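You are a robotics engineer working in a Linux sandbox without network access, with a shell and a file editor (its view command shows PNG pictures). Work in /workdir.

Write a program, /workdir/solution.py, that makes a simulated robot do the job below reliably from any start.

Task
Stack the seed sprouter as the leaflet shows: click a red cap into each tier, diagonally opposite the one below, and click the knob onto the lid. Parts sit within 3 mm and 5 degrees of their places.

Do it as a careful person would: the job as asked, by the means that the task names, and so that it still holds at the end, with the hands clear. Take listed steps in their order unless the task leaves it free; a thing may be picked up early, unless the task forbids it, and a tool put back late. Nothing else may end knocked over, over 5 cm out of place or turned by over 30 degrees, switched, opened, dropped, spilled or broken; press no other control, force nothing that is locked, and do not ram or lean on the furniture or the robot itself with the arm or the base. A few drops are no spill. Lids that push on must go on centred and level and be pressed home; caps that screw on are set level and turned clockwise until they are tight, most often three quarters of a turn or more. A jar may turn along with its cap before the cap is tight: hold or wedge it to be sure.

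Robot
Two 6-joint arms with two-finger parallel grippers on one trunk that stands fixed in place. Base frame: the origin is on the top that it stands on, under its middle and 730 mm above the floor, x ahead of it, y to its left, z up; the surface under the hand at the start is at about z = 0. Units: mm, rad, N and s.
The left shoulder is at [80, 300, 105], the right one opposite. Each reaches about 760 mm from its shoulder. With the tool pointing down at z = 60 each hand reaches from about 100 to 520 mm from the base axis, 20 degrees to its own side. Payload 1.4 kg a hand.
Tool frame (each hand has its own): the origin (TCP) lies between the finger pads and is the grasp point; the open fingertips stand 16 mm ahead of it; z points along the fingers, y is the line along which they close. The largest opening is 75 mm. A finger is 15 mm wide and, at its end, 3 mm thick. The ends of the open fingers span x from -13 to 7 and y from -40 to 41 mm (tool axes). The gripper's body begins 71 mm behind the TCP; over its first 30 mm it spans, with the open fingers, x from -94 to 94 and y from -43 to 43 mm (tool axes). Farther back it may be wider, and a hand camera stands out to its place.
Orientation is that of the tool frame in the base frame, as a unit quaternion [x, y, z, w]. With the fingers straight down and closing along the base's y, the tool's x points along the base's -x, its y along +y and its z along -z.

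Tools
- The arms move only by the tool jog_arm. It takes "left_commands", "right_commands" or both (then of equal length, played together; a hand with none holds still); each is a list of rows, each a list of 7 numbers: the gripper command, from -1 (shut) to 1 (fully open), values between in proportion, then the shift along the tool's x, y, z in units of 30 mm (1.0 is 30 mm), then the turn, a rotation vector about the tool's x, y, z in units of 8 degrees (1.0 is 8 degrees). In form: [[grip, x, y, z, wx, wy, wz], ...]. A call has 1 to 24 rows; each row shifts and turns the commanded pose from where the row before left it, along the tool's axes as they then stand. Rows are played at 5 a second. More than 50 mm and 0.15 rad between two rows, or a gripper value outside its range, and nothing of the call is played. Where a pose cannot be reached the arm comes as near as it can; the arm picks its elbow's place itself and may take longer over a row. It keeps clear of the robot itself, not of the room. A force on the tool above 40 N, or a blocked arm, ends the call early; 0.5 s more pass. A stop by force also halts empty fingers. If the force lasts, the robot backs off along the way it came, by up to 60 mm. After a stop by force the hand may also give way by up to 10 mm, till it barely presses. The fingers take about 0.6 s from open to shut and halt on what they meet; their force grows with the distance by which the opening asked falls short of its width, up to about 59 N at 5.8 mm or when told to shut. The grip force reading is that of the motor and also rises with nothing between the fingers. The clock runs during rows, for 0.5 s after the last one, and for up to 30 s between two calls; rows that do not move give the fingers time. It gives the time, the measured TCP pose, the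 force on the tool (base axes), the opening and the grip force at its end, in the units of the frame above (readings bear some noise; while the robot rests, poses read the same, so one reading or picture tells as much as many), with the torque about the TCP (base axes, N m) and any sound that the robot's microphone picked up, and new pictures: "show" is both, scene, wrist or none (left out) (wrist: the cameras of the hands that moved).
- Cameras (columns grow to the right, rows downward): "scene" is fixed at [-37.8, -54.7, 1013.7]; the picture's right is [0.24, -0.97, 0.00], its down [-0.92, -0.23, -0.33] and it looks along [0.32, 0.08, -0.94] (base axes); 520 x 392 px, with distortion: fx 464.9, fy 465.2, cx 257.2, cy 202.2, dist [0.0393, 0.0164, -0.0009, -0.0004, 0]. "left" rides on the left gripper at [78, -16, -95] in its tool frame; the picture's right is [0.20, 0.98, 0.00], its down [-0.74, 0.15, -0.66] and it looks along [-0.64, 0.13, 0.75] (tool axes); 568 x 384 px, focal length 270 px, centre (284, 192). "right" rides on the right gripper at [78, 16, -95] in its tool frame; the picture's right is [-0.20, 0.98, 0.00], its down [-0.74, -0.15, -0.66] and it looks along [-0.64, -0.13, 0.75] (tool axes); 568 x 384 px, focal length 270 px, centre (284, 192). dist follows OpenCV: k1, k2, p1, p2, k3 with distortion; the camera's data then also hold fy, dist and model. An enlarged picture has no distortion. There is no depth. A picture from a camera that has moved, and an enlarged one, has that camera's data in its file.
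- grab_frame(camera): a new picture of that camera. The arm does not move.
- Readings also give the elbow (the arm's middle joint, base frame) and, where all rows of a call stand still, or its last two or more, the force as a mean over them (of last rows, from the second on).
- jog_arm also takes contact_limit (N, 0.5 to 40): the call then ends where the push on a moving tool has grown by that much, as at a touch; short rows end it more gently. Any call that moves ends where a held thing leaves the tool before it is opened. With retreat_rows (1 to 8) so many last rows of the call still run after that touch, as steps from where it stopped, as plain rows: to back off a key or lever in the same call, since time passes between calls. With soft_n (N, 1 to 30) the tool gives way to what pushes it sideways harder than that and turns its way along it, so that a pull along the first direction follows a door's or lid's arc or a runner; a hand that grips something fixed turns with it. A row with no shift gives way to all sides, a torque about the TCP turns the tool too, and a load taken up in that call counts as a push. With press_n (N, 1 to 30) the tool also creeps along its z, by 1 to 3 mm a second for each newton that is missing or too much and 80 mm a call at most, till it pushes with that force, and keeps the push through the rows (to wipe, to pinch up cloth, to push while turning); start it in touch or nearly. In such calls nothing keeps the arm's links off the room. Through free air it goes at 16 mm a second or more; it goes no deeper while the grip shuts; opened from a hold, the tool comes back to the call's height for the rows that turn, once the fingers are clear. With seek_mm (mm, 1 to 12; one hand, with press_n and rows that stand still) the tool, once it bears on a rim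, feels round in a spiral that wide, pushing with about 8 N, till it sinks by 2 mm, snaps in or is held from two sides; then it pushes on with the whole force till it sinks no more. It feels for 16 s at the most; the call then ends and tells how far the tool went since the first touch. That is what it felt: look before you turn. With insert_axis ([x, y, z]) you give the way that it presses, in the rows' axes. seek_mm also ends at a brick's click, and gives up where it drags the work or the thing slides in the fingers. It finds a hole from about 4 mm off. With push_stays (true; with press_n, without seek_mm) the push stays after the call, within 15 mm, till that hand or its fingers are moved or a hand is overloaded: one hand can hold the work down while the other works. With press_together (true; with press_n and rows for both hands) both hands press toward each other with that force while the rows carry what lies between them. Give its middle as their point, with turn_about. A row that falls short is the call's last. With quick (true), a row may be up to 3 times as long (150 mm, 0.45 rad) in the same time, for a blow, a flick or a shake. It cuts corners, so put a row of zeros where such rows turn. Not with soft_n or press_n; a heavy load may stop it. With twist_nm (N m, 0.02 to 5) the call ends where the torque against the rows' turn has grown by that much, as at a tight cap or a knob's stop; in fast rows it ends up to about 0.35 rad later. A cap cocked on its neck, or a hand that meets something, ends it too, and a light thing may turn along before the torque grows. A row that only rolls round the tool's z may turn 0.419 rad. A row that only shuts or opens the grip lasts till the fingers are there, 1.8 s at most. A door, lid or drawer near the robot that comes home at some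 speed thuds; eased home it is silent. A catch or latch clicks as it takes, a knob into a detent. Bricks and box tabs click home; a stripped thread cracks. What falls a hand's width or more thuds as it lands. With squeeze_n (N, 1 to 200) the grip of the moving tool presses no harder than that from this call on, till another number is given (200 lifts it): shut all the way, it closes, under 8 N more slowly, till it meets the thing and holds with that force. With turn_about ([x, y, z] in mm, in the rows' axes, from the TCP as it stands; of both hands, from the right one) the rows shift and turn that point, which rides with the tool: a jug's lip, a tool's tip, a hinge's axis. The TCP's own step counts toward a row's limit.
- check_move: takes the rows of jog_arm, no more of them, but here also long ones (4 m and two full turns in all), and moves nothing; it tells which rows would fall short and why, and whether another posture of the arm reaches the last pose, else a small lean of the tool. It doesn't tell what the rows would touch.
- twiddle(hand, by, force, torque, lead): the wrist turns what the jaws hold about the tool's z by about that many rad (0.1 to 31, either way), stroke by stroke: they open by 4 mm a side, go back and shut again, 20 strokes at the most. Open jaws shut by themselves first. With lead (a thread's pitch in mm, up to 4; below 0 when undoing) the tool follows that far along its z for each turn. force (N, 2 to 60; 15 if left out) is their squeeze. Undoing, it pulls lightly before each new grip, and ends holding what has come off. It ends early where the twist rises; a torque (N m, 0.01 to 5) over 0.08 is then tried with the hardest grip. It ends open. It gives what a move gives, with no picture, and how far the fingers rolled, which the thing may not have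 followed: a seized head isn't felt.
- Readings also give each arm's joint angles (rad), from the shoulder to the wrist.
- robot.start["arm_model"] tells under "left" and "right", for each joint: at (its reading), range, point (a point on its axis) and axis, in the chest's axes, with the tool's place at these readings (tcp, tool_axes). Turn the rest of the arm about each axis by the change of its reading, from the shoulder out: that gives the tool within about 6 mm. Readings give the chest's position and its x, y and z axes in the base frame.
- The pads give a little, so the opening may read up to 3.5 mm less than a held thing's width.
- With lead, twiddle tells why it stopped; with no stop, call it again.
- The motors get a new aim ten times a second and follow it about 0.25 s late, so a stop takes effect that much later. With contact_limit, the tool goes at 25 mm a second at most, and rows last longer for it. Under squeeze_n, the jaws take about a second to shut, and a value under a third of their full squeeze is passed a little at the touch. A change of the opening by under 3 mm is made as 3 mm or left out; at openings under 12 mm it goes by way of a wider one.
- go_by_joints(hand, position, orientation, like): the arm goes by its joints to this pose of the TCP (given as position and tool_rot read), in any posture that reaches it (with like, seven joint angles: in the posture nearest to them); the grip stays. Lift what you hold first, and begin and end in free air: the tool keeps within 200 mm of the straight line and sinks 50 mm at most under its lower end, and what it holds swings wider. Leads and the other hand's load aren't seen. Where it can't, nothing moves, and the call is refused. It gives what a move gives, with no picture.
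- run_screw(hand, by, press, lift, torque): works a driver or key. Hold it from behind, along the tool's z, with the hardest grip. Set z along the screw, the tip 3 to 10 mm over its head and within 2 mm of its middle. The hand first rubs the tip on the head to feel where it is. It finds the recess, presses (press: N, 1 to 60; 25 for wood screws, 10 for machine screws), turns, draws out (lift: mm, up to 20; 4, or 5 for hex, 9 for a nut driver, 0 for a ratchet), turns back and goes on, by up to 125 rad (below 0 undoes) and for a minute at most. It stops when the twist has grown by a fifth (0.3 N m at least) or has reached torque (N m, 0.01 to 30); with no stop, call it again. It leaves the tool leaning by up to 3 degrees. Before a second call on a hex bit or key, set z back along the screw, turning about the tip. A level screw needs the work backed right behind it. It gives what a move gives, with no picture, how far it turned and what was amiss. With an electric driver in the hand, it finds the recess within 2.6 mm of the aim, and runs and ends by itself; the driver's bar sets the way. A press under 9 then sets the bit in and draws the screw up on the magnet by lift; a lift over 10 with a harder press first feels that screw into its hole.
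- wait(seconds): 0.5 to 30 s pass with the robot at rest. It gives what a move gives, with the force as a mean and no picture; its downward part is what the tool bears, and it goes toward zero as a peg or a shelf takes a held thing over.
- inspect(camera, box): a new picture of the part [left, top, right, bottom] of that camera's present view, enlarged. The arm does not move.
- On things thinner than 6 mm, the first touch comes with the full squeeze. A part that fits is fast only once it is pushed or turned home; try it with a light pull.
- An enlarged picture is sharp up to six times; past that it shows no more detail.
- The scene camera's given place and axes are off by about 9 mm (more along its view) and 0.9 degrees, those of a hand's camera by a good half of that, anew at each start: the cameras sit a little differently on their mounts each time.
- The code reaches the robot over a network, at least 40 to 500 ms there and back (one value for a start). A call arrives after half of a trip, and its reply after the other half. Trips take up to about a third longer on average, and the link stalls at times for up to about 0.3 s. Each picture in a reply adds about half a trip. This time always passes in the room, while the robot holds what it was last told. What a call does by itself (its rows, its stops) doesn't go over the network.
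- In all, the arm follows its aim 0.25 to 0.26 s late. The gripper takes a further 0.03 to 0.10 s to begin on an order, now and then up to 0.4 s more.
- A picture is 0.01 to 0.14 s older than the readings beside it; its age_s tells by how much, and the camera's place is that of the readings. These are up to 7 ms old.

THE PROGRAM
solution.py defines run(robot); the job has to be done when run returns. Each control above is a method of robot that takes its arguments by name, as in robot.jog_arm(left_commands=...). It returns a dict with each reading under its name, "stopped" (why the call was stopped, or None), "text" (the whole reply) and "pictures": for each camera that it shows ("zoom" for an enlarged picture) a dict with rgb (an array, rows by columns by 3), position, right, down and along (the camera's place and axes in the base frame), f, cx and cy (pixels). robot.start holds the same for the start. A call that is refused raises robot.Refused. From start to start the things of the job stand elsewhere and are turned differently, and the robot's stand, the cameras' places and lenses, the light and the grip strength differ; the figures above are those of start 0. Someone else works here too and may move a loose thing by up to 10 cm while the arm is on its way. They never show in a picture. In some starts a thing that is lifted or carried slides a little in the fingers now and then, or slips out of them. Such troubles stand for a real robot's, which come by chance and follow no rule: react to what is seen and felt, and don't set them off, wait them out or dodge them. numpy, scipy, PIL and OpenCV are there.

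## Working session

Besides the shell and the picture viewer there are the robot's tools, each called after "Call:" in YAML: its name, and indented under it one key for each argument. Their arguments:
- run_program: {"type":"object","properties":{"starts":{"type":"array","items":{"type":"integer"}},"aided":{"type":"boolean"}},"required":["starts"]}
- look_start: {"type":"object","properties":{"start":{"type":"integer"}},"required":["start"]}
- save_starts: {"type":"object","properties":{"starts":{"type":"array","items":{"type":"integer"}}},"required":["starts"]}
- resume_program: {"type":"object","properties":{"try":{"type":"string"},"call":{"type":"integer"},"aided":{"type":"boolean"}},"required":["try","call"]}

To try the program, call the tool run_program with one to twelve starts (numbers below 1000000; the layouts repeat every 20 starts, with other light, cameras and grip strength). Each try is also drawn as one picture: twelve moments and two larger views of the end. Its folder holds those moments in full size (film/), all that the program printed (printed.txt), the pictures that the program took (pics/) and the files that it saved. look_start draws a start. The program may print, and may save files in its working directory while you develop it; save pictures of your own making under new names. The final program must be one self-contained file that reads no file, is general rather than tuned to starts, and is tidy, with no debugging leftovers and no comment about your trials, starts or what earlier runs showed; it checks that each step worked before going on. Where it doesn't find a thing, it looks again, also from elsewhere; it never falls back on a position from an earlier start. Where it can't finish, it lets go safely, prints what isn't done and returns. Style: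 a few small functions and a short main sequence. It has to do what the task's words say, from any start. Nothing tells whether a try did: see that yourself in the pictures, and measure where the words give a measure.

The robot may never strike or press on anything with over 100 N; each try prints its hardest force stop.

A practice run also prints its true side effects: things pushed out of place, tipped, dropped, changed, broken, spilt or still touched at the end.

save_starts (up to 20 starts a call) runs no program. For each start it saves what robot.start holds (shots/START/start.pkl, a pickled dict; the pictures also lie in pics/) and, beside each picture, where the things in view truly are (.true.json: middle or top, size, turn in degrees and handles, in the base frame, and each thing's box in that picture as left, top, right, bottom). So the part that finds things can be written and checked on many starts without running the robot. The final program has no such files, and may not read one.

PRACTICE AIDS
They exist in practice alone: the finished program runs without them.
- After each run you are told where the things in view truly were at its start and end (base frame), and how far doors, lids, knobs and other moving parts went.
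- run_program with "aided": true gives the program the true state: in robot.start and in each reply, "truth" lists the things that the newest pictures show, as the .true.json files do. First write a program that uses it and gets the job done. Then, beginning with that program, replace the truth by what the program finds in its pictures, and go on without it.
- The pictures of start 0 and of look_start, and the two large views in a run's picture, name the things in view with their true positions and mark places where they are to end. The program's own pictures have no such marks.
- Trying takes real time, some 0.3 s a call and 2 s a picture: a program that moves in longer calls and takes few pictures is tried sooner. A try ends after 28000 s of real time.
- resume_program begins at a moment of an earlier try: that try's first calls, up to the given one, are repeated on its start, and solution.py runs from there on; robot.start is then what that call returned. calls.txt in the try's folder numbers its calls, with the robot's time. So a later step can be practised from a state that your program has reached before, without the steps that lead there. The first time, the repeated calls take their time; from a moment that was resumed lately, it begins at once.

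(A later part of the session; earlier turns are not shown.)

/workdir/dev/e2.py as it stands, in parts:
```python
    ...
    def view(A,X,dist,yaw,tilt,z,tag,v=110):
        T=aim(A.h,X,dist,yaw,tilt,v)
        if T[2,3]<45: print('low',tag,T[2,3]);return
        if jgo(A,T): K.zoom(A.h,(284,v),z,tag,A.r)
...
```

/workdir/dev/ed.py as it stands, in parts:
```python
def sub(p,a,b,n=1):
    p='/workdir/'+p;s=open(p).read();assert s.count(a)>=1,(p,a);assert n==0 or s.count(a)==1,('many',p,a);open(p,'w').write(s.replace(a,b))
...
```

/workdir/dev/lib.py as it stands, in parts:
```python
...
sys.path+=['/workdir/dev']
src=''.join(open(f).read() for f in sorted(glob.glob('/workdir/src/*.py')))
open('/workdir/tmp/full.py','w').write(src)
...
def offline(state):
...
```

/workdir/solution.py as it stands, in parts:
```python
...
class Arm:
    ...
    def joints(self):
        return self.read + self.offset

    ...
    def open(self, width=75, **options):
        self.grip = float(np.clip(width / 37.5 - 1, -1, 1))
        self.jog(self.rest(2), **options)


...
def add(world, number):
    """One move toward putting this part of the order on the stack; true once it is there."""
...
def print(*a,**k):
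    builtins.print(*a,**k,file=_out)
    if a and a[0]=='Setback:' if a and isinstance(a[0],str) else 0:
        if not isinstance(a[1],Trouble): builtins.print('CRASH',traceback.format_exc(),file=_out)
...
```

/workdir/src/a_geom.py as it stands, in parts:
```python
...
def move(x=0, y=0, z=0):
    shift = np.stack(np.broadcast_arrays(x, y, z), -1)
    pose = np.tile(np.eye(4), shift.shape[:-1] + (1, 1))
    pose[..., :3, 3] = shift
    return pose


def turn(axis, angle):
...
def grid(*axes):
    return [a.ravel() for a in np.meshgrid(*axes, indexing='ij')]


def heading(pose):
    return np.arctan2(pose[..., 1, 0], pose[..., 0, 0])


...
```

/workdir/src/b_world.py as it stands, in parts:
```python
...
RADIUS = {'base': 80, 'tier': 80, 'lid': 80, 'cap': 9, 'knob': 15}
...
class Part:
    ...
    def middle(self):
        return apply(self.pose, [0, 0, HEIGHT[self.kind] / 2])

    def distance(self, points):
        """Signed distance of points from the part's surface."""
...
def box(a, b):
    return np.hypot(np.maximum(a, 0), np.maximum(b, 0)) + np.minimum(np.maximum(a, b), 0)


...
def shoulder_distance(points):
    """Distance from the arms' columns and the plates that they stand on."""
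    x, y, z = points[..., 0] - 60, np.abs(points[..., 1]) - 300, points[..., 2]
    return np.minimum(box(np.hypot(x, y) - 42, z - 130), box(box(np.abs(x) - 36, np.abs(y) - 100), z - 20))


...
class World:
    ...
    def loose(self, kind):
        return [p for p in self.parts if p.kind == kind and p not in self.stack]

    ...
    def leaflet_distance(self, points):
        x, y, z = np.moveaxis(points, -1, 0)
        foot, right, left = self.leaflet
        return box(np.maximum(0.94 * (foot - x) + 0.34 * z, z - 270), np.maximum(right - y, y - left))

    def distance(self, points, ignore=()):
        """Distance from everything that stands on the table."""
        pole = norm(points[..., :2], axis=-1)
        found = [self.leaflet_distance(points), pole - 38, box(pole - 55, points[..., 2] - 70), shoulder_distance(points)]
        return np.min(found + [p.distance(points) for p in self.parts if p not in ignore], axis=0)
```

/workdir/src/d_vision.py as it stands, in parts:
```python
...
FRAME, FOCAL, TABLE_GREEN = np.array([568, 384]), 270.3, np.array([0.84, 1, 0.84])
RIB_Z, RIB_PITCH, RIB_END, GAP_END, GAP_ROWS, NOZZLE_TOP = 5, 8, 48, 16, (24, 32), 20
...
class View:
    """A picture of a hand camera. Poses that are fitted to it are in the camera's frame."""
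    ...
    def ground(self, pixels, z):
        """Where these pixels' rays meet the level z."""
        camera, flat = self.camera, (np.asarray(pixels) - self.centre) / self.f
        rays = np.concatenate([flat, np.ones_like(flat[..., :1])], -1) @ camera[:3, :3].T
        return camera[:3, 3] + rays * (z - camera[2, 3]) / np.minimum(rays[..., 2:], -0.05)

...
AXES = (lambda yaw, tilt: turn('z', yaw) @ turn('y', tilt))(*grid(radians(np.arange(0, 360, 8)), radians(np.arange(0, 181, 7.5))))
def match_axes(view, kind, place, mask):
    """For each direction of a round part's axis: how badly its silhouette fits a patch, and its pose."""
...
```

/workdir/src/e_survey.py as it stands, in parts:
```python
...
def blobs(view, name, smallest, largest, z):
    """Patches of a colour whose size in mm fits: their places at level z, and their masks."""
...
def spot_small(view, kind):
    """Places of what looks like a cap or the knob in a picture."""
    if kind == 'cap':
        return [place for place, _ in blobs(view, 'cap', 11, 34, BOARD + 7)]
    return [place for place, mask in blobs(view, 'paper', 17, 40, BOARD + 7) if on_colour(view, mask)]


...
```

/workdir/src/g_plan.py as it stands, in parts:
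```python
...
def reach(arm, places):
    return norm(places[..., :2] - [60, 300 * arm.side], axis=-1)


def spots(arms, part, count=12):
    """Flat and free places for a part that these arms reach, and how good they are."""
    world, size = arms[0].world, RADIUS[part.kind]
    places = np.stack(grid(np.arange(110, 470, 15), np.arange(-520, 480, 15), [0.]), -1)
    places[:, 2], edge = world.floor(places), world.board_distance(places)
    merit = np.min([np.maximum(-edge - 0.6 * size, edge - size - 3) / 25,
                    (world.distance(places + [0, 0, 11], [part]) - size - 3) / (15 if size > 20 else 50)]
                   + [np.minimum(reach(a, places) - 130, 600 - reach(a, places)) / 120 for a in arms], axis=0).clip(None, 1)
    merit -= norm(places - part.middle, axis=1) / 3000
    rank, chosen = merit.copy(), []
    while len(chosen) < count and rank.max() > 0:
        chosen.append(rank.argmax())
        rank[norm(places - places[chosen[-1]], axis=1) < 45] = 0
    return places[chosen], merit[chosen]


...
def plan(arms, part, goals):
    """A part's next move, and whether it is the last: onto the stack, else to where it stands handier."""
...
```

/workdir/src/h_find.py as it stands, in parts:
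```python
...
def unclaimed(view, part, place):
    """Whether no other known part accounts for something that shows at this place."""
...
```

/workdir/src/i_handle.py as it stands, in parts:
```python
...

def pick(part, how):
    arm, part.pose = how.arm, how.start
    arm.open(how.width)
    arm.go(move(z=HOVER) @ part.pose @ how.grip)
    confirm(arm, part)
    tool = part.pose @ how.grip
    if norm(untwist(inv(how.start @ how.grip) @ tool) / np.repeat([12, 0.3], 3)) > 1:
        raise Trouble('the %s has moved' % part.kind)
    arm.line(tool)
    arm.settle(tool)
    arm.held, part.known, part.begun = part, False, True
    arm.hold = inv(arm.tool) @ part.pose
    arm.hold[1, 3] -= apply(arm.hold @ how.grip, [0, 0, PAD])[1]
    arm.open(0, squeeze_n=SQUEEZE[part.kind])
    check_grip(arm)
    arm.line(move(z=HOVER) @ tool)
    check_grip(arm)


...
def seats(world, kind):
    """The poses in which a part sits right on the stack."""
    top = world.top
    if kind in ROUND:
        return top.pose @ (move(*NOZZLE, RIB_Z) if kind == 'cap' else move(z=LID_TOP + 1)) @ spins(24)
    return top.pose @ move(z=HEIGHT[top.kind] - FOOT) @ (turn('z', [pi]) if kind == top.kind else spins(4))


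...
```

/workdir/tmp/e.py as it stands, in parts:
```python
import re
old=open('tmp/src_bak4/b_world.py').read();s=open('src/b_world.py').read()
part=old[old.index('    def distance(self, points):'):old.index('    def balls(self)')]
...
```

```bash
cd /workdir; cat src/e_survey.py src/f_look.py
```

```text
# ---------------------------------------------------------------- finding things

def blobs(view, name, smallest, largest, z):
    """Patches of a colour whose size in mm fits: their places at level z, and their masks."""
    mask = cv2.morphologyEx((view.colour(name) & ~view.hand()).astype(np.uint8), cv2.MORPH_OPEN, np.ones((3, 3)))
    count, labels, stats, centres = cv2.connectedComponentsWithStats(mask)
    places = view.ground(centres + 0.5, z)
    depth = apply(inv(view.camera), places)[:, 2]
    slant = (view.camera[2, 3] - z) / np.maximum(depth, 1)
    size = np.sqrt(stats[:, cv2.CC_STAT_AREA] * np.minimum(1 / np.abs(slant), 1)) * depth / view.f
    extent = stats[:, 2:4].min(1) * depth / view.f
    return [(places[i], labels == i) for i in range(1, count)
            if smallest < size[i] < largest and extent[i] < 1.6 * largest and on_table(places[i])]


def on_table(place):
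    return -40 < place[0] < 660 and abs(place[1]) < 760


def standing(view, pose, level):
    """Whether a fitted pose is one of a big part that stands at about this level."""
    pose = view.camera @ pose
    return on_table(pose[:3, 3]) and abs(pose[2, 3] - level) < 40 and lean(pose) < radians(20)


def find_tiers(view, level=BOARD):
    """Poses of the tiers in a picture, from the stripes that their ribs make."""
    image, half, step = view.brightness(), 360, 1.5
    plane = move(*view.ground(np.array([FRAME[0] / 2, FRAME[1] / 3]), level + RIB_Z))
    flat = view.rectify(image, inv(view.camera) @ plane, half, step)
    down, right = np.gradient(np.nan_to_num(blur(flat, 0.8) - blur(flat, 2)))
    slope = (right + 1j * down) ** 2 / (right ** 2 + down ** 2 + 2)
    stripes = blur(slope.real, 16) + 1j * blur(slope.imag, 16)
    strength, found = np.abs(stripes), []
    for row, column in np.argwhere((strength > 0.2) & (strength == ndimage.maximum_filter(strength, 61))):
        guess = plane @ move(column * step - half, row * step - half, -RIB_Z) @ turn('z', (np.angle(stripes[row, column]) + pi) / 2)
        if on_table(guess[:3, 3]):
            pose, share = fit_tier(view, align_ribs(view, image, inv(view.camera) @ guess), image)
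            if share > 0.55 and standing(view, pose, level):
                found.append(('tier', pose, share))
    return found


def find_yellow(view, level=BOARD):
    """Poses of the base and the lid in a picture."""
    found = []
    for place, mask in blobs(view, 'base', 85, 185, level + 15):
        (x, y), _, angle = cv2.minAreaRect(view.ground(np.c_[columns, rows] + 0.5, level + 18)[:, :2].astype(np.float32))
        guess = inv(view.camera) @ move(x, y) @ turn('z', radians(angle))
        for kind, start in (('lid', guess @ move(z=level)), ('base', guess)):
            pose, share = fit_outline(view, start, kind, 14)
            if share > 0.65:
                found += [(kind, pose, share)] * bool(standing(view, pose, level))
                break
    return found


def fingertips(view):
    """Rays to the tips of the open fingers, which are dull and dark."""
    rgb = blur(view.rgb, 1)
    value, chroma = rgb.max(-1), np.ptp(rgb, axis=-1)
    level = np.median(value[view.hand()]) + 35
    labels = cv2.connectedComponents(cv2.morphologyEx(
        ((value < level) & (chroma < 25)).astype(np.uint8), cv2.MORPH_OPEN, np.ones((3, 3))))[1]
    rays = []
    for half in np.split(np.arange(FRAME[0]), 2):
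        low = np.bincount(labels[-40:, half].ravel(), minlength=2)[1:].argmax() + 1
        rows, columns = np.nonzero(labels[:, half] == low) if (labels[:, half] == low).any() else ([0], [0])
        top = np.less(rows, np.min(rows) + 5)
        rays.append((np.array([half[columns][top].mean() + 0.5, np.min(rows)]) - view.centre) / view.f)
    return np.array(rays)


# ---------------------------------------------------------------- calibration

TIP_WIDTH = 60
TIPS = np.array([[6.5, -TIP_WIDTH / 2 - 1, 15.5], [6.5, TIP_WIDTH / 2 + 1, 15.5]])


def calibrate(arms, sights, flat):
    """Fit joint offsets, camera mounts and the parts' poses to (view, pose, part) sightings.

    Parts in flat are known to rest level on the table or a board."""
    parts = list(dict.fromkeys(part for _, _, part in sights))
    starts = np.array([part.pose for part in parts])
    which = [parts.index(part) for _, _, part in sights]
    owner = np.array([arms.index(view.arm) for view, _, _ in sights])
    reads = np.array([view.read for view, _, _ in sights])
    seen = np.array([like(pose, inv(view.camera) @ part.pose, part.kind) for view, pose, part in sights])
    doubt = np.array([(0.3 + (pose[2, 3] / 300) ** 2 * FOCAL / view.f) for view, pose, _ in sights])[:, None]
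    level = np.array([[part in flat] for part in parts])
    floors = np.where((starts[:, 2, 3] > BOARD / 2) & [part.kind != 'base' for part in parts], BOARD, 0)
    spread = np.r_[radians([1.5] * 5 + [3]), [6] * 3, radians([0.5] * 3), 1.5, 1.5]

    def misses(x):
        steps = x[28:].reshape(-1, 6) * np.repeat([1, 0.01], 3)
        poses = starts @ np.array([twist(step) for step in steps])
        found, cameras = [x[:28]], np.zeros_like(seen)
        for i, arm in enumerate(arms):
            errors = x[14 * i:14 * i + 14] * spread
            arm.offset, arm.mount = errors[:6], arm.told_mount @ twist(errors[6:12])
            cameras[owner == i] = move(*errors[12:]) @ forward(arm.side, reads[owner == i] + arm.offset) @ arm.mount
            tips = apply(inv(arm.mount), TIPS)
            found.append((tips[:, :2] - arm.tips * tips[:, 2:]).ravel() / 0.15)
        for part, pose in zip(parts, poses):
            part.pose = pose
        error = inv(poses[which]) @ cameras @ seen
        found.append((np.c_[error[:, :3, 3], 130 * error[:, [2, 0, 1], [1, 2, 0]]] / doubt).ravel())
        found.append((np.c_[poses[:, 2, 3] - floors, 130 * poses[:, :2, 2]] * level / 0.2).ravel())
        return np.concatenate(found)

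    x = np.concatenate([np.r_[arm.offset, untwist(inv(arm.told_mount) @ arm.mount), 0, 0] / spread for arm in arms])
    x = np.r_[x, np.zeros(6 * len(parts))]
    for scale in (100, 10, 4, 2, 2, 2):
        miss = misses(x)
        slope = np.array([misses(x + step) - miss for step in 1e-4 * np.eye(len(x))]) / 1e-4
        weighted = slope / np.where(np.arange(len(miss)) < 28, 1, 1 + (miss / scale) ** 2)
        x -= np.linalg.solve(weighted @ slope.T, weighted @ miss)
    misses(x)


# ---------------------------------------------------------------- mapping

CELL = 3
MAP = np.stack(np.meshgrid(np.arange(-120, 720, CELL), np.arange(-780, 600, CELL), [0.], indexing='ij'), -1)[:, :, 0]


def map_colours(world, views):
    """The pictures' votes on which spots are table, board and paper."""
    votes = np.zeros((3,) + MAP.shape[:2], np.float32)
    for view in views:
        camera = view.camera
        hidden = view.hand() | view.cover([apply(inv(camera) @ part.pose, piece * [1.05, 1.05, 1])
                                           for part in world.parts for piece in SOLIDS[part.kind]])
        weight = (200 / norm(MAP - camera[:3, 3], axis=-1)) ** 4
        for i, (name, z) in enumerate((('table', 0), ('board', BOARD), ('paper', 0))):
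            mask = (view.colour(name) & ~hidden).astype(np.float32)
            votes[i] += weight * np.nan_to_num(view.sample(mask, view.pixels(apply(inv(camera), MAP + [0, 0, z]))))
    return votes / (votes.sum(0) + 1e-3)


def find_boards(table, wood):
    """Poses of the two boards: rectangles of wood with green table all round."""
    found, centre = [], np.array(table.shape[::-1]) / 2
    inner, outer = (tuple(((2 * np.array(BOARD_HALVES[::-1]) + rim) // CELL | 1).tolist()) for rim in (0, 40))
    for angle in np.arange(-45, 135, 1.5):
        turned = cv2.getRotationMatrix2D(centre, angle, 1) + [[0, 0, 300 - centre[0]], [0, 0, 300 - centre[1]]]
        brown, green = (cv2.warpAffine(image, turned, (600, 600)) for image in (wood, table))
        score = (cv2.boxFilter(brown - 2 * green, -1, inner, normalize=False)
                 + cv2.boxFilter(green - brown, -1, outer, normalize=False) * 3
                 - cv2.boxFilter(green - brown, -1, inner, normalize=False) * 3)
        score = cv2.warpAffine(score, turned, table.shape[::-1], flags=cv2.WARP_INVERSE_MAP | cv2.INTER_LINEAR)
        found.append((score, angle))
    scores, boards = np.array([score for score, _ in found]), []
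    for _ in range(2):
        i, row, column = np.unravel_index(scores.argmax(), scores.shape)
        boards.append(move(*MAP[row, column]) @ turn('z', -radians(found[i][1])))
        scores[:, norm(MAP - MAP[row, column], axis=-1) < 240] = -1
    return boards


def find_leaflet(paper):
    """Foot line and ends of the leaflet: the wide white patch that hides the far table."""
    x, y, _ = np.moveaxis(MAP, -1, 0)
    white = cv2.morphologyEx(((paper > 0.75) & (x > 300)).astype(np.uint8), cv2.MORPH_OPEN, np.ones((5, 5)))
    _, labels, stats, _ = cv2.connectedComponentsWithStats(white)
    if len(stats) < 2 or stats[1:, cv2.CC_STAT_WIDTH].max() * CELL < 300:
        return None
    sheet = labels == 1 + stats[1:, cv2.CC_STAT_WIDTH].argmax()
    foot = x[sheet].min()
    front = y[sheet & (x < foot + 25)]
    unseen = max(LEAFLET_WIDTH - np.ptp(front), 0) + 3
    return foot - 3, front.min() - unseen, front.max() + unseen


def map_table(world, views):
    table, wood, paper = map_colours(world, views)
    world.boards, world.leaflet, world.table = find_boards(table, wood), find_leaflet(paper) or world.leaflet, 0


def on_colour(view, mask):
    """Whether a patch has table, board or lid most of the way round it."""
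    near, far = (cv2.dilate(mask.astype(np.uint8), np.ones((n, n))) for n in (5, 11))
    return (view.colour('table') | view.colour('board') | view.colour('lid'))[far > near].mean() > 0.55


def spot_small(view, kind):
    """Places of what looks like a cap or the knob in a picture."""
    if kind == 'cap':
        return [place for place, _ in blobs(view, 'cap', 11, 34, BOARD + 7)]
    return [place for place, mask in blobs(view, 'paper', 17, 40, BOARD + 7) if on_colour(view, mask)]


def find_small(world, views, kind):
    """Places of caps or of the knob on which the pictures agree, the surest first."""
    seen = [(place, view) for view in views for place in spot_small(view, kind) if world.distance(place, world.parts) > 0]
    found = []
    while seen:
        places = np.array([place for place, _ in seen])
        weights = np.array([(300 / norm(place - view.camera[:3, 3])) ** 4 for place, view in seen])
        near = norm(places[:, None] - places, axis=-1) < 17
        group = near[(near @ weights).argmax()]
        found.append((group.sum(), np.average(places[group], 0, weights[group])))
        seen = [s for s, taken in zip(seen, group) if not taken]
    return sorted(found, key=lambda f: -f[0])


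def gather(world, views):
    """Sightings of the big parts in these pictures; the parts join the world."""
    found = [(kind, view, pose, share / norm(pose[:3, 3]) ** 2) for view in views
             for kind, pose, share in find_tiers(view) + find_yellow(view)]
    sights = []
    for kind, view, pose, _ in sorted(found, key=lambda f: -f[3]):
        placed = view.camera @ pose
        near = [p for p in world.parts if p.kind not in ROUND and norm(p.pose[:2, 3] - placed[:2, 3]) < 95]
        if not near and len(world.loose(kind)) < NEEDED[kind]:
            near = [Part(kind, placed)]
            world.parts += near
        if near and near[0].kind == kind and norm(pose[:3, 3]) < 520:
            sights.append((view, pose, near[0]))
    return sights


# ---------------------------------------------------------------- looking

def photograph(arm, points=None, margin=12):
    """A picture of the whole view, or enlarged to show these points."""
    low, size = np.zeros(2), FRAME
    if points is not None:
        seen = apply(inv(arm.tool @ arm.mount), points)
        pixels = FRAME / 2 + FOCAL * seen[:, :2] / seen[:, 2:]
        size = FRAME * np.clip(((np.ptp(pixels, axis=0) + 2 * margin * FOCAL / seen[:, 2].mean()) / FRAME).max(), 0.2, 1)
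        low = np.clip((pixels.min(0) + pixels.max(0) - size) / 2, 0, FRAME - size)
    return View(arm, arm.robot.inspect(camera=arm.name, box=np.r_[low, low + size].astype(int).tolist())['pictures']['zoom'])


def corners(part):
    return apply(part.pose, np.concatenate(SOLIDS[part.kind]))


def viewpoints(arm, part, distances):
    """Joints from which the camera has a free and steep view of a part, and the directions toward it."""
    yaw, tilt, sway, distance = grid(radians(np.arange(0, 360, 15)), radians(np.arange(-30, 41, 10)), radians([-15, 0, 15]), distances)
    tools = pointing_down(yaw, tilt) @ turn('x', sway)
    ray = arm.mount[:3, :3] @ [0, -0.35 if part.kind in ROUND else -0.25, 1]
    rays = tools[:, :3, :3] @ (ray / norm(ray))
    tools[:, :3, 3] = part.middle - rays * distance[:, None] - tools[:, :3, :3] @ arm.mount[:3, 3]
    seen = apply(inv(tools @ arm.mount), corners(part)[::4])
    framed = (np.abs(seen[..., :2] / seen[..., 2:]) < FRAME / 2 / FOCAL).all((1, 2))
    good = arm.reachable(tools, 0.08) & (rays[:, 2] < -0.6) & framed
    joints, rays, distance = inverse(arm.side, tools[good]), rays[good], distance[good]
    sight = part.middle - rays[:, None] * (np.linspace(0.25, 1, 12) * distance[:, None])[..., None]
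    good = (arm.room(joints) > MARGIN + 4) & (arm.world.distance(sight, (part, arm.held)).min(1) > 8)
    return joints[good], rays[good]


def arrives(arm, joints):
    """Go to a viewpoint; one that turns out to be out of reach is left out."""
    try:
        arm.travel(joints)
        return True
    except Trouble:
        return False


def overview(arm):
    """Pictures from high up, as the arm swings out and back over its half of the table."""
    arm.grip = -1.
    for swings, shape in (((-0.9, -0.45, -0.05, 0.35, 0.75, 1.15), (-0.25, 1.82, 1.38, 1.95, -1.8)),
                          ((0.45, -0.05, -0.55, -1.05), (0, 1.6, 1.38, 1.15, 1.8))):
        for swing in swings:
            if arrives(arm, np.r_[swing, shape] - arm.world.jitter(6) * [0.4, 0, 0, 0, 0, shape[-1]]):
                yield photograph(arm)


def study(arm, parts):
    """Sightings of big parts from very different postures, and of the arm's own fingertips."""
    sights, used = [], []
    for part in parts:
        joints = viewpoints(arm, part, (200, 240, 290))[0]
        for _ in range(4 if len(joints) else 0):
            novelty = norm((joints[:, None] - np.array(used[-6:] or [arm.joints])) * [1, 1, 1, 1, 1.5, 0.5], axis=-1).min(1)
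            used.append(joints[novelty.argmax()])
            if arrives(arm, used[-1]):
                view = photograph(arm, corners(part), 20)
                pose, share = fit(view, part, inv(view.camera) @ part.pose, 12)
                sights += [(view, pose, part)] * bool(share > 0.6)
    return sights


def know_own_hand(arm, views):
    """Set the white balance, roughly by the grey fingers and then by the table, and note where their tips show."""
    grey = np.median([np.median(view.raw[view.hand()], 0) for view in views], 0)
    arm.balance = np.float32(grey.mean() / grey) ** 0.7
    for _ in range(2):
        gain = TABLE_GREEN / np.median(np.concatenate([view.raw[view.colour('table')] for view in views]), 0)
        arm.balance = np.float32(gain / gain.mean())
    arm.open(TIP_WIDTH)
    tips = []
    for swing in (0.1, 0.35, 0.6):
        arm.travel(np.array([swing, -0.1, 1.8, 1.38, 1.3, 0.9]))
        tips.append(fingertips(photograph(arm, apply(arm.tool, TIPS), 22)))
    arm.tips = np.median(tips, 0)


def survey(world):
    """Find everything and calibrate both arms on the big parts."""
    arms, views, world.parts = world.arms, [], []
    for arm in arms:
        own = list(overview(arm))
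        know_own_hand(arm, own)
        views += own
    sights = gather(world, views)
    calibrate(arms, sights, world.loose('base'))
    flat = [p for p in world.parts if lean(p.pose) < radians(3)]
    calibrate(arms, sights, flat)
    map_table(world, views)
    for arm in arms:
        arm.grip = -1.
        sights += study(arm, sorted(flat, key=lambda p: norm(p.pose[:2, 3] - [60, 300 * arm.side]))[:3])
        calibrate(arms, sights, flat)
    map_table(world, views)
    for kind in ROUND:
        world.parts += [Part(kind, move(*place[:2], 5)) for _, place in find_small(world, views, kind)[:NEEDED[kind]]]
    for kind, count in NEEDED.items():
        world.parts += [Part(kind, NOWHERE) for _ in range(count - len(world.loose(kind)))]
    return True
```

```bash
cd /workdir; cat > dev/final.sh <<'E'
#!/bin/bash
cd /workdir; python3 - <<'P'
import glob
open('solution.py','w').write('\n\n\n'.join(open(f).read().strip('\n') for f in sorted(glob.glob('src/*.py')))+'\n')
P
python3 -m py_compile solution.py
E
chmod +x dev/final.sh; dev/final.sh; wc solution.py; python -m pyflakes solution.py 2>&1 | head; awk 'length>125{print FILENAME":"NR": "length}' solution.py; python - <<'E'
import re,ast
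s=open('/workdir/solution.py').read()
t=ast.parse(s)
names=set()
for n in ast.walk(t):
    if isinstance(n,(ast.FunctionDef,ast.ClassDef)): names.add(n.name)
for n in t.body:
    if isinstance(n,ast.Assign):
        for x in ast.walk(n.targets[0]):
            if isinstance(x,ast.Name): names.add(x.id)
print([n for n in names if len(re.findall(r'\b%s\b'%n,s))<2])
E
```

```text
 1687 10351 79296 solution.py
python3.13: No module named pyflakes
solution.py:766: 130
solution.py:819: 132
solution.py:1027: 135
solution.py:1144: 128
solution.py:1172: 126
solution.py:1325: 127
['run']
```

```bash
cd /workdir; awk 'length>120{print NR": "$0}' solution.py
```

```text
250:         found = [self.leaflet_distance(points), pole - 38, box(pole - 55, points[..., 2] - 70), shoulder_distance(points)]
540:             return (rgb @ np.float32([0.68, -2, 1]) > 6) | ((np.abs(hue - 177) > 169) & (fullness > 0.22) & (value > 60))
662:     pattern = (np.exp(-((y + 4) % RIB_PITCH - 4) ** 2 / 2.4) * (np.abs(x) < RIB_END) * (np.abs(y) < 52)).astype(np.float32)
708:     return points[good], (pixels + offset[:, None] * normals)[good], normals[good], max(visible.sum(), 0.3 * len(points))
766: AXES = (lambda yaw, tilt: turn('z', yaw) @ turn('y', tilt))(*grid(radians(np.arange(0, 360, 8)), radians(np.arange(0, 181, 7.5))))
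819:         guess = plane @ move(column * step - half, row * step - half, -RIB_Z) @ turn('z', (np.angle(stripes[row, column]) + pi) / 2)
832:         (x, y), _, angle = cv2.minAreaRect(view.ground(np.c_[columns, rows] + 0.5, level + 18)[:, :2].astype(np.float32))
980:     seen = [(place, view) for view in views for place in spot_small(view, kind) if world.distance(place, world.parts) > 0]
1016:         size = FRAME * np.clip(((np.ptp(pixels, axis=0) + 2 * margin * FOCAL / seen[:, 2].mean()) / FRAME).max(), 0.2, 1)
1018:     return View(arm, arm.robot.inspect(camera=arm.name, box=np.r_[low, low + size].astype(int).tolist())['pictures']['zoom'])
1027:     yaw, tilt, sway, distance = grid(radians(np.arange(0, 360, 15)), radians(np.arange(-30, 41, 10)), radians([-15, 0, 15]), distances)
1066:             novelty = norm((joints[:, None] - np.array(used[-6:] or [arm.joints])) * [1, 1, 1, 1, 1.5, 0.5], axis=-1).min(1)
1144:         found = pointing_down(*grid(radians(np.arange(0, 360, 15 if kind == 'lid' else 180)), radians(np.arange(-180, 180, 4))))
1150:     yaw, tilt, sway = grid(radians(np.arange(0, 360, 10)), radians(np.arange(-30, 31, 10)), radians(np.arange(-24, 25, 8)))
1167:     return arm.world.distance(part.middle + (eyes - part.middle) * np.linspace(0.1, 0.9, 17)[:, None], [part]).min(1) > 5
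1172:     return sum(np.abs((tools - other)[..., :3, :] / [0.35, 0.35, 0.35, 15]).max((-1, -2)) < 1 for other in world.failed_grips)
1210:                    + [np.minimum(reach(a, places) - 130, 600 - reach(a, places)) / 120 for a in arms], axis=0).clip(None, 1)
1325:         patches = [p for p in blobs(view, kind, RADIUS[kind], 3 * RADIUS[kind], part.middle[2]) if unclaimed(view, part, p[0])]
1326:         cost, poses = match_axes(view, kind, *min(patches, key=lambda p: norm(p[0] - part.middle))) if patches else ([1], 0)
```

```bash
cd /workdir; grep -c "radians(np.arange" src/*.py; cat > tmp/e1.py <<'E'
exec(open('/workdir/dev/ed.py').read())
import re,glob
for f in glob.glob('/workdir/src/*.py'):
    s=open(f).read()
    s=re.sub(r'radians\(np\.arange\(([^()]*)\)\)',r'angles(\1)',s)
    open(f,'w').write(s)
sub('src/a_geom.py',"def heading(pose):",'''def angles(start, stop, step):
    """A range given in degrees."""
    return radians(np.arange(start, stop, step))


def heading(pose):''')
sub('src/b_world.py',"""        found = [self.leaflet_distance(points), pole - 38, box(pole - 55, points[..., 2] - 70), shoulder_distance(points)]
""","""        found = [pole - 38, box(pole - 55, points[..., 2] - 70), self.leaflet_distance(points),
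                 shoulder_distance(points)]
""")
sub('src/d_vision.py',"""            return (rgb @ np.float32([0.68, -2, 1]) > 6) | ((np.abs(hue - 177) > 169) & (fullness > 0.22) & (value > 60))
""","""            pale_red = (np.abs(hue - 177) > 169) & (fullness > 0.22) & (value > 60)
            return pale_red | (rgb @ np.float32([0.68, -2, 1]) > 6)
""")
sub('src/d_vision.py',"""    pattern = (np.exp(-((y + 4) % RIB_PITCH - 4) ** 2 / 2.4) * (np.abs(x) < RIB_END) * (np.abs(y) < 52)).astype(np.float32)
""","""    pattern = np.float32(np.exp(-((y + 4) % RIB_PITCH - 4) ** 2 / 2.4) * (np.abs(x) < RIB_END) * (np.abs(y) < 52))
""")
sub('src/d_vision.py',"""    return points[good], (pixels + offset[:, None] * normals)[good], normals[good], max(visible.sum(), 0.3 * len(points))
""","""    found = pixels + offset[:, None] * normals
    return points[good], found[good], normals[good], max(visible.sum(), 0.3 * len(points))
""")
sub('src/d_vision.py',"""AXES = (lambda yaw, tilt: turn('z', yaw) @ turn('y', tilt))(*grid(angles(0, 360, 8), angles(0, 181, 7.5)))""",
"""AXES = (turn('z', angles(0, 360, 8))[:, None] @ turn('y', angles(0, 181, 7.5))).reshape(-1, 4, 4)""")
sub('src/e_survey.py',"""        guess = plane @ move(column * step - half, row * step - half, -RIB_Z) @ turn('z', (np.angle(stripes[row, column]) + pi) / 2)
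""","""        yaw = (np.angle(stripes[row, column]) + pi) / 2
        guess = plane @ move(column * step - half, row * step - half, -RIB_Z) @ turn('z', yaw)
""")
sub('src/e_survey.py',"""        (x, y), _, angle = cv2.minAreaRect(view.ground(np.c_[columns, rows] + 0.5, level + 18)[:, :2].astype(np.float32))
""","""        (x, y), _, angle = cv2.minAreaRect(np.float32(view.ground(np.c_[columns, rows] + 0.5, level + 18)[:, :2]))
""")
sub('src/e_survey.py',"""    seen = [(place, view) for view in views for place in spot_small(view, kind) if world.distance(place, world.parts) > 0]
""","""    seen = [(place, view) for view in views for place in spot_small(view, kind)
            if world.distance(place, world.parts) > 0]
""")
sub('src/f_look.py',"""        size = FRAME * np.clip(((np.ptp(pixels, axis=0) + 2 * margin * FOCAL / seen[:, 2].mean()) / FRAME).max(), 0.2, 1)
""","""        span = np.ptp(pixels, axis=0) + 2 * margin * FOCAL / seen[:, 2].mean()
        size = FRAME * np.clip((span / FRAME).max(), 0.2, 1)
""")
sub('src/f_look.py',"""    return View(arm, arm.robot.inspect(camera=arm.name, box=np.r_[low, low + size].astype(int).tolist())['pictures']['zoom'])
""","""    reply = arm.robot.inspect(camera=arm.name, box=np.r_[low, low + size].astype(int).tolist())
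    return View(arm, reply['pictures']['zoom'])
""")
sub('src/f_look.py',"""            novelty = norm((joints[:, None] - np.array(used[-6:] or [arm.joints])) * [1, 1, 1, 1, 1.5, 0.5], axis=-1).min(1)
""","""            changes = joints[:, None] - np.array(used[-6:] or [arm.joints])
            novelty = norm(changes * [1, 1, 1, 1, 1.5, 0.5], axis=-1).min(1)
""")
sub('src/g_plan.py',"""    return arm.world.distance(part.middle + (eyes - part.middle) * np.linspace(0.1, 0.9, 17)[:, None], [part]).min(1) > 5
""","""    sight = part.middle + (eyes - part.middle) * np.linspace(0.1, 0.9, 17)[:, None]
    return arm.world.distance(sight, [part]).min(1) > 5
""")
sub('src/g_plan.py',"""    return sum(np.abs((tools - other)[..., :3, :] / [0.35, 0.35, 0.35, 15]).max((-1, -2)) < 1 for other in world.failed_grips)
""","""    return sum(np.abs((tools - other)[..., :3, :] / [0.35, 0.35, 0.35, 15]).max((-1, -2)) < 1
               for other in world.failed_grips)
""")
sub('src/g_plan.py',"""    merit = np.min([np.maximum(-edge - 0.6 * size, edge - size - 3) / 25,
                    (world.distance(places + [0, 0, 11], [part]) - size - 3) / (15 if size > 20 else 50)]
                   + [np.minimum(reach(a, places) - 130, 600 - reach(a, places)) / 120 for a in arms], axis=0).clip(None, 1)
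    merit -= norm(places - part.middle, axis=1) / 3000
""","""    flat = np.maximum(-edge - 0.6 * size, edge - size - 3) / 25
    free = (world.distance(places + [0, 0, 11], [part]) - size - 3) / (15 if size > 20 else 50)
    handy = [np.minimum(reach(arm, places) - 130, 600 - reach(arm, places)) / 120 for arm in arms]
    merit = np.min([flat, free, *handy], axis=0).clip(None, 1) - norm(places - part.middle, axis=1) / 3000
""")
sub('src/h_find.py',"""        patches = [p for p in blobs(view, kind, RADIUS[kind], 3 * RADIUS[kind], part.middle[2]) if unclaimed(view, part, p[0])]
        cost, poses = match_axes(view, kind, *min(patches, key=lambda p: norm(p[0] - part.middle))) if patches else ([1], 0)
""","""        patches = blobs(view, kind, RADIUS[kind], 3 * RADIUS[kind], part.middle[2])
        patches = sorted((p for p in patches if unclaimed(view, part, p[0])), key=lambda p: norm(p[0] - part.middle))
        cost, poses = match_axes(view, kind, *patches[0]) if patches else ([1], None)
""")
sub('src/i_handle.py',"""def pick(part, how):
""","""def pick(part, how):
    \"\"\"Look at a part once more from above, grip it and lift it.\"\"\"
""")
E
python tmp/e1.py; dev/final.sh; awk 'length>120{print NR": "$0}' solution.py; python - <<'E'
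exec(open('/workdir/dev/lib.py').read())
A=(lambda yaw, tilt: turn('z', yaw) @ turn('y', tilt))(*grid(radians(np.arange(0, 360, 8)), radians(np.arange(0, 181, 7.5))))
print(np.abs(A-AXES).max())
world,arms=offline('runs/038_start95/end.pkl');world.setbacks=0
p=world.loose('cap')[0]
how,last=plan(arms,p,seats(world,'cap'));print(how.score,how.rough,how.width,last)
E
```

```text
src/a_geom.py:0
src/b_world.py:0
src/c_arm.py:0
src/d_vision.py:1
src/e_survey.py:0
src/f_look.py:1
src/g_plan.py:3
src/h_find.py:0
src/i_handle.py:0
src/j_main.py:0
0.0
0.5900856779189104 True 50.4 False
```

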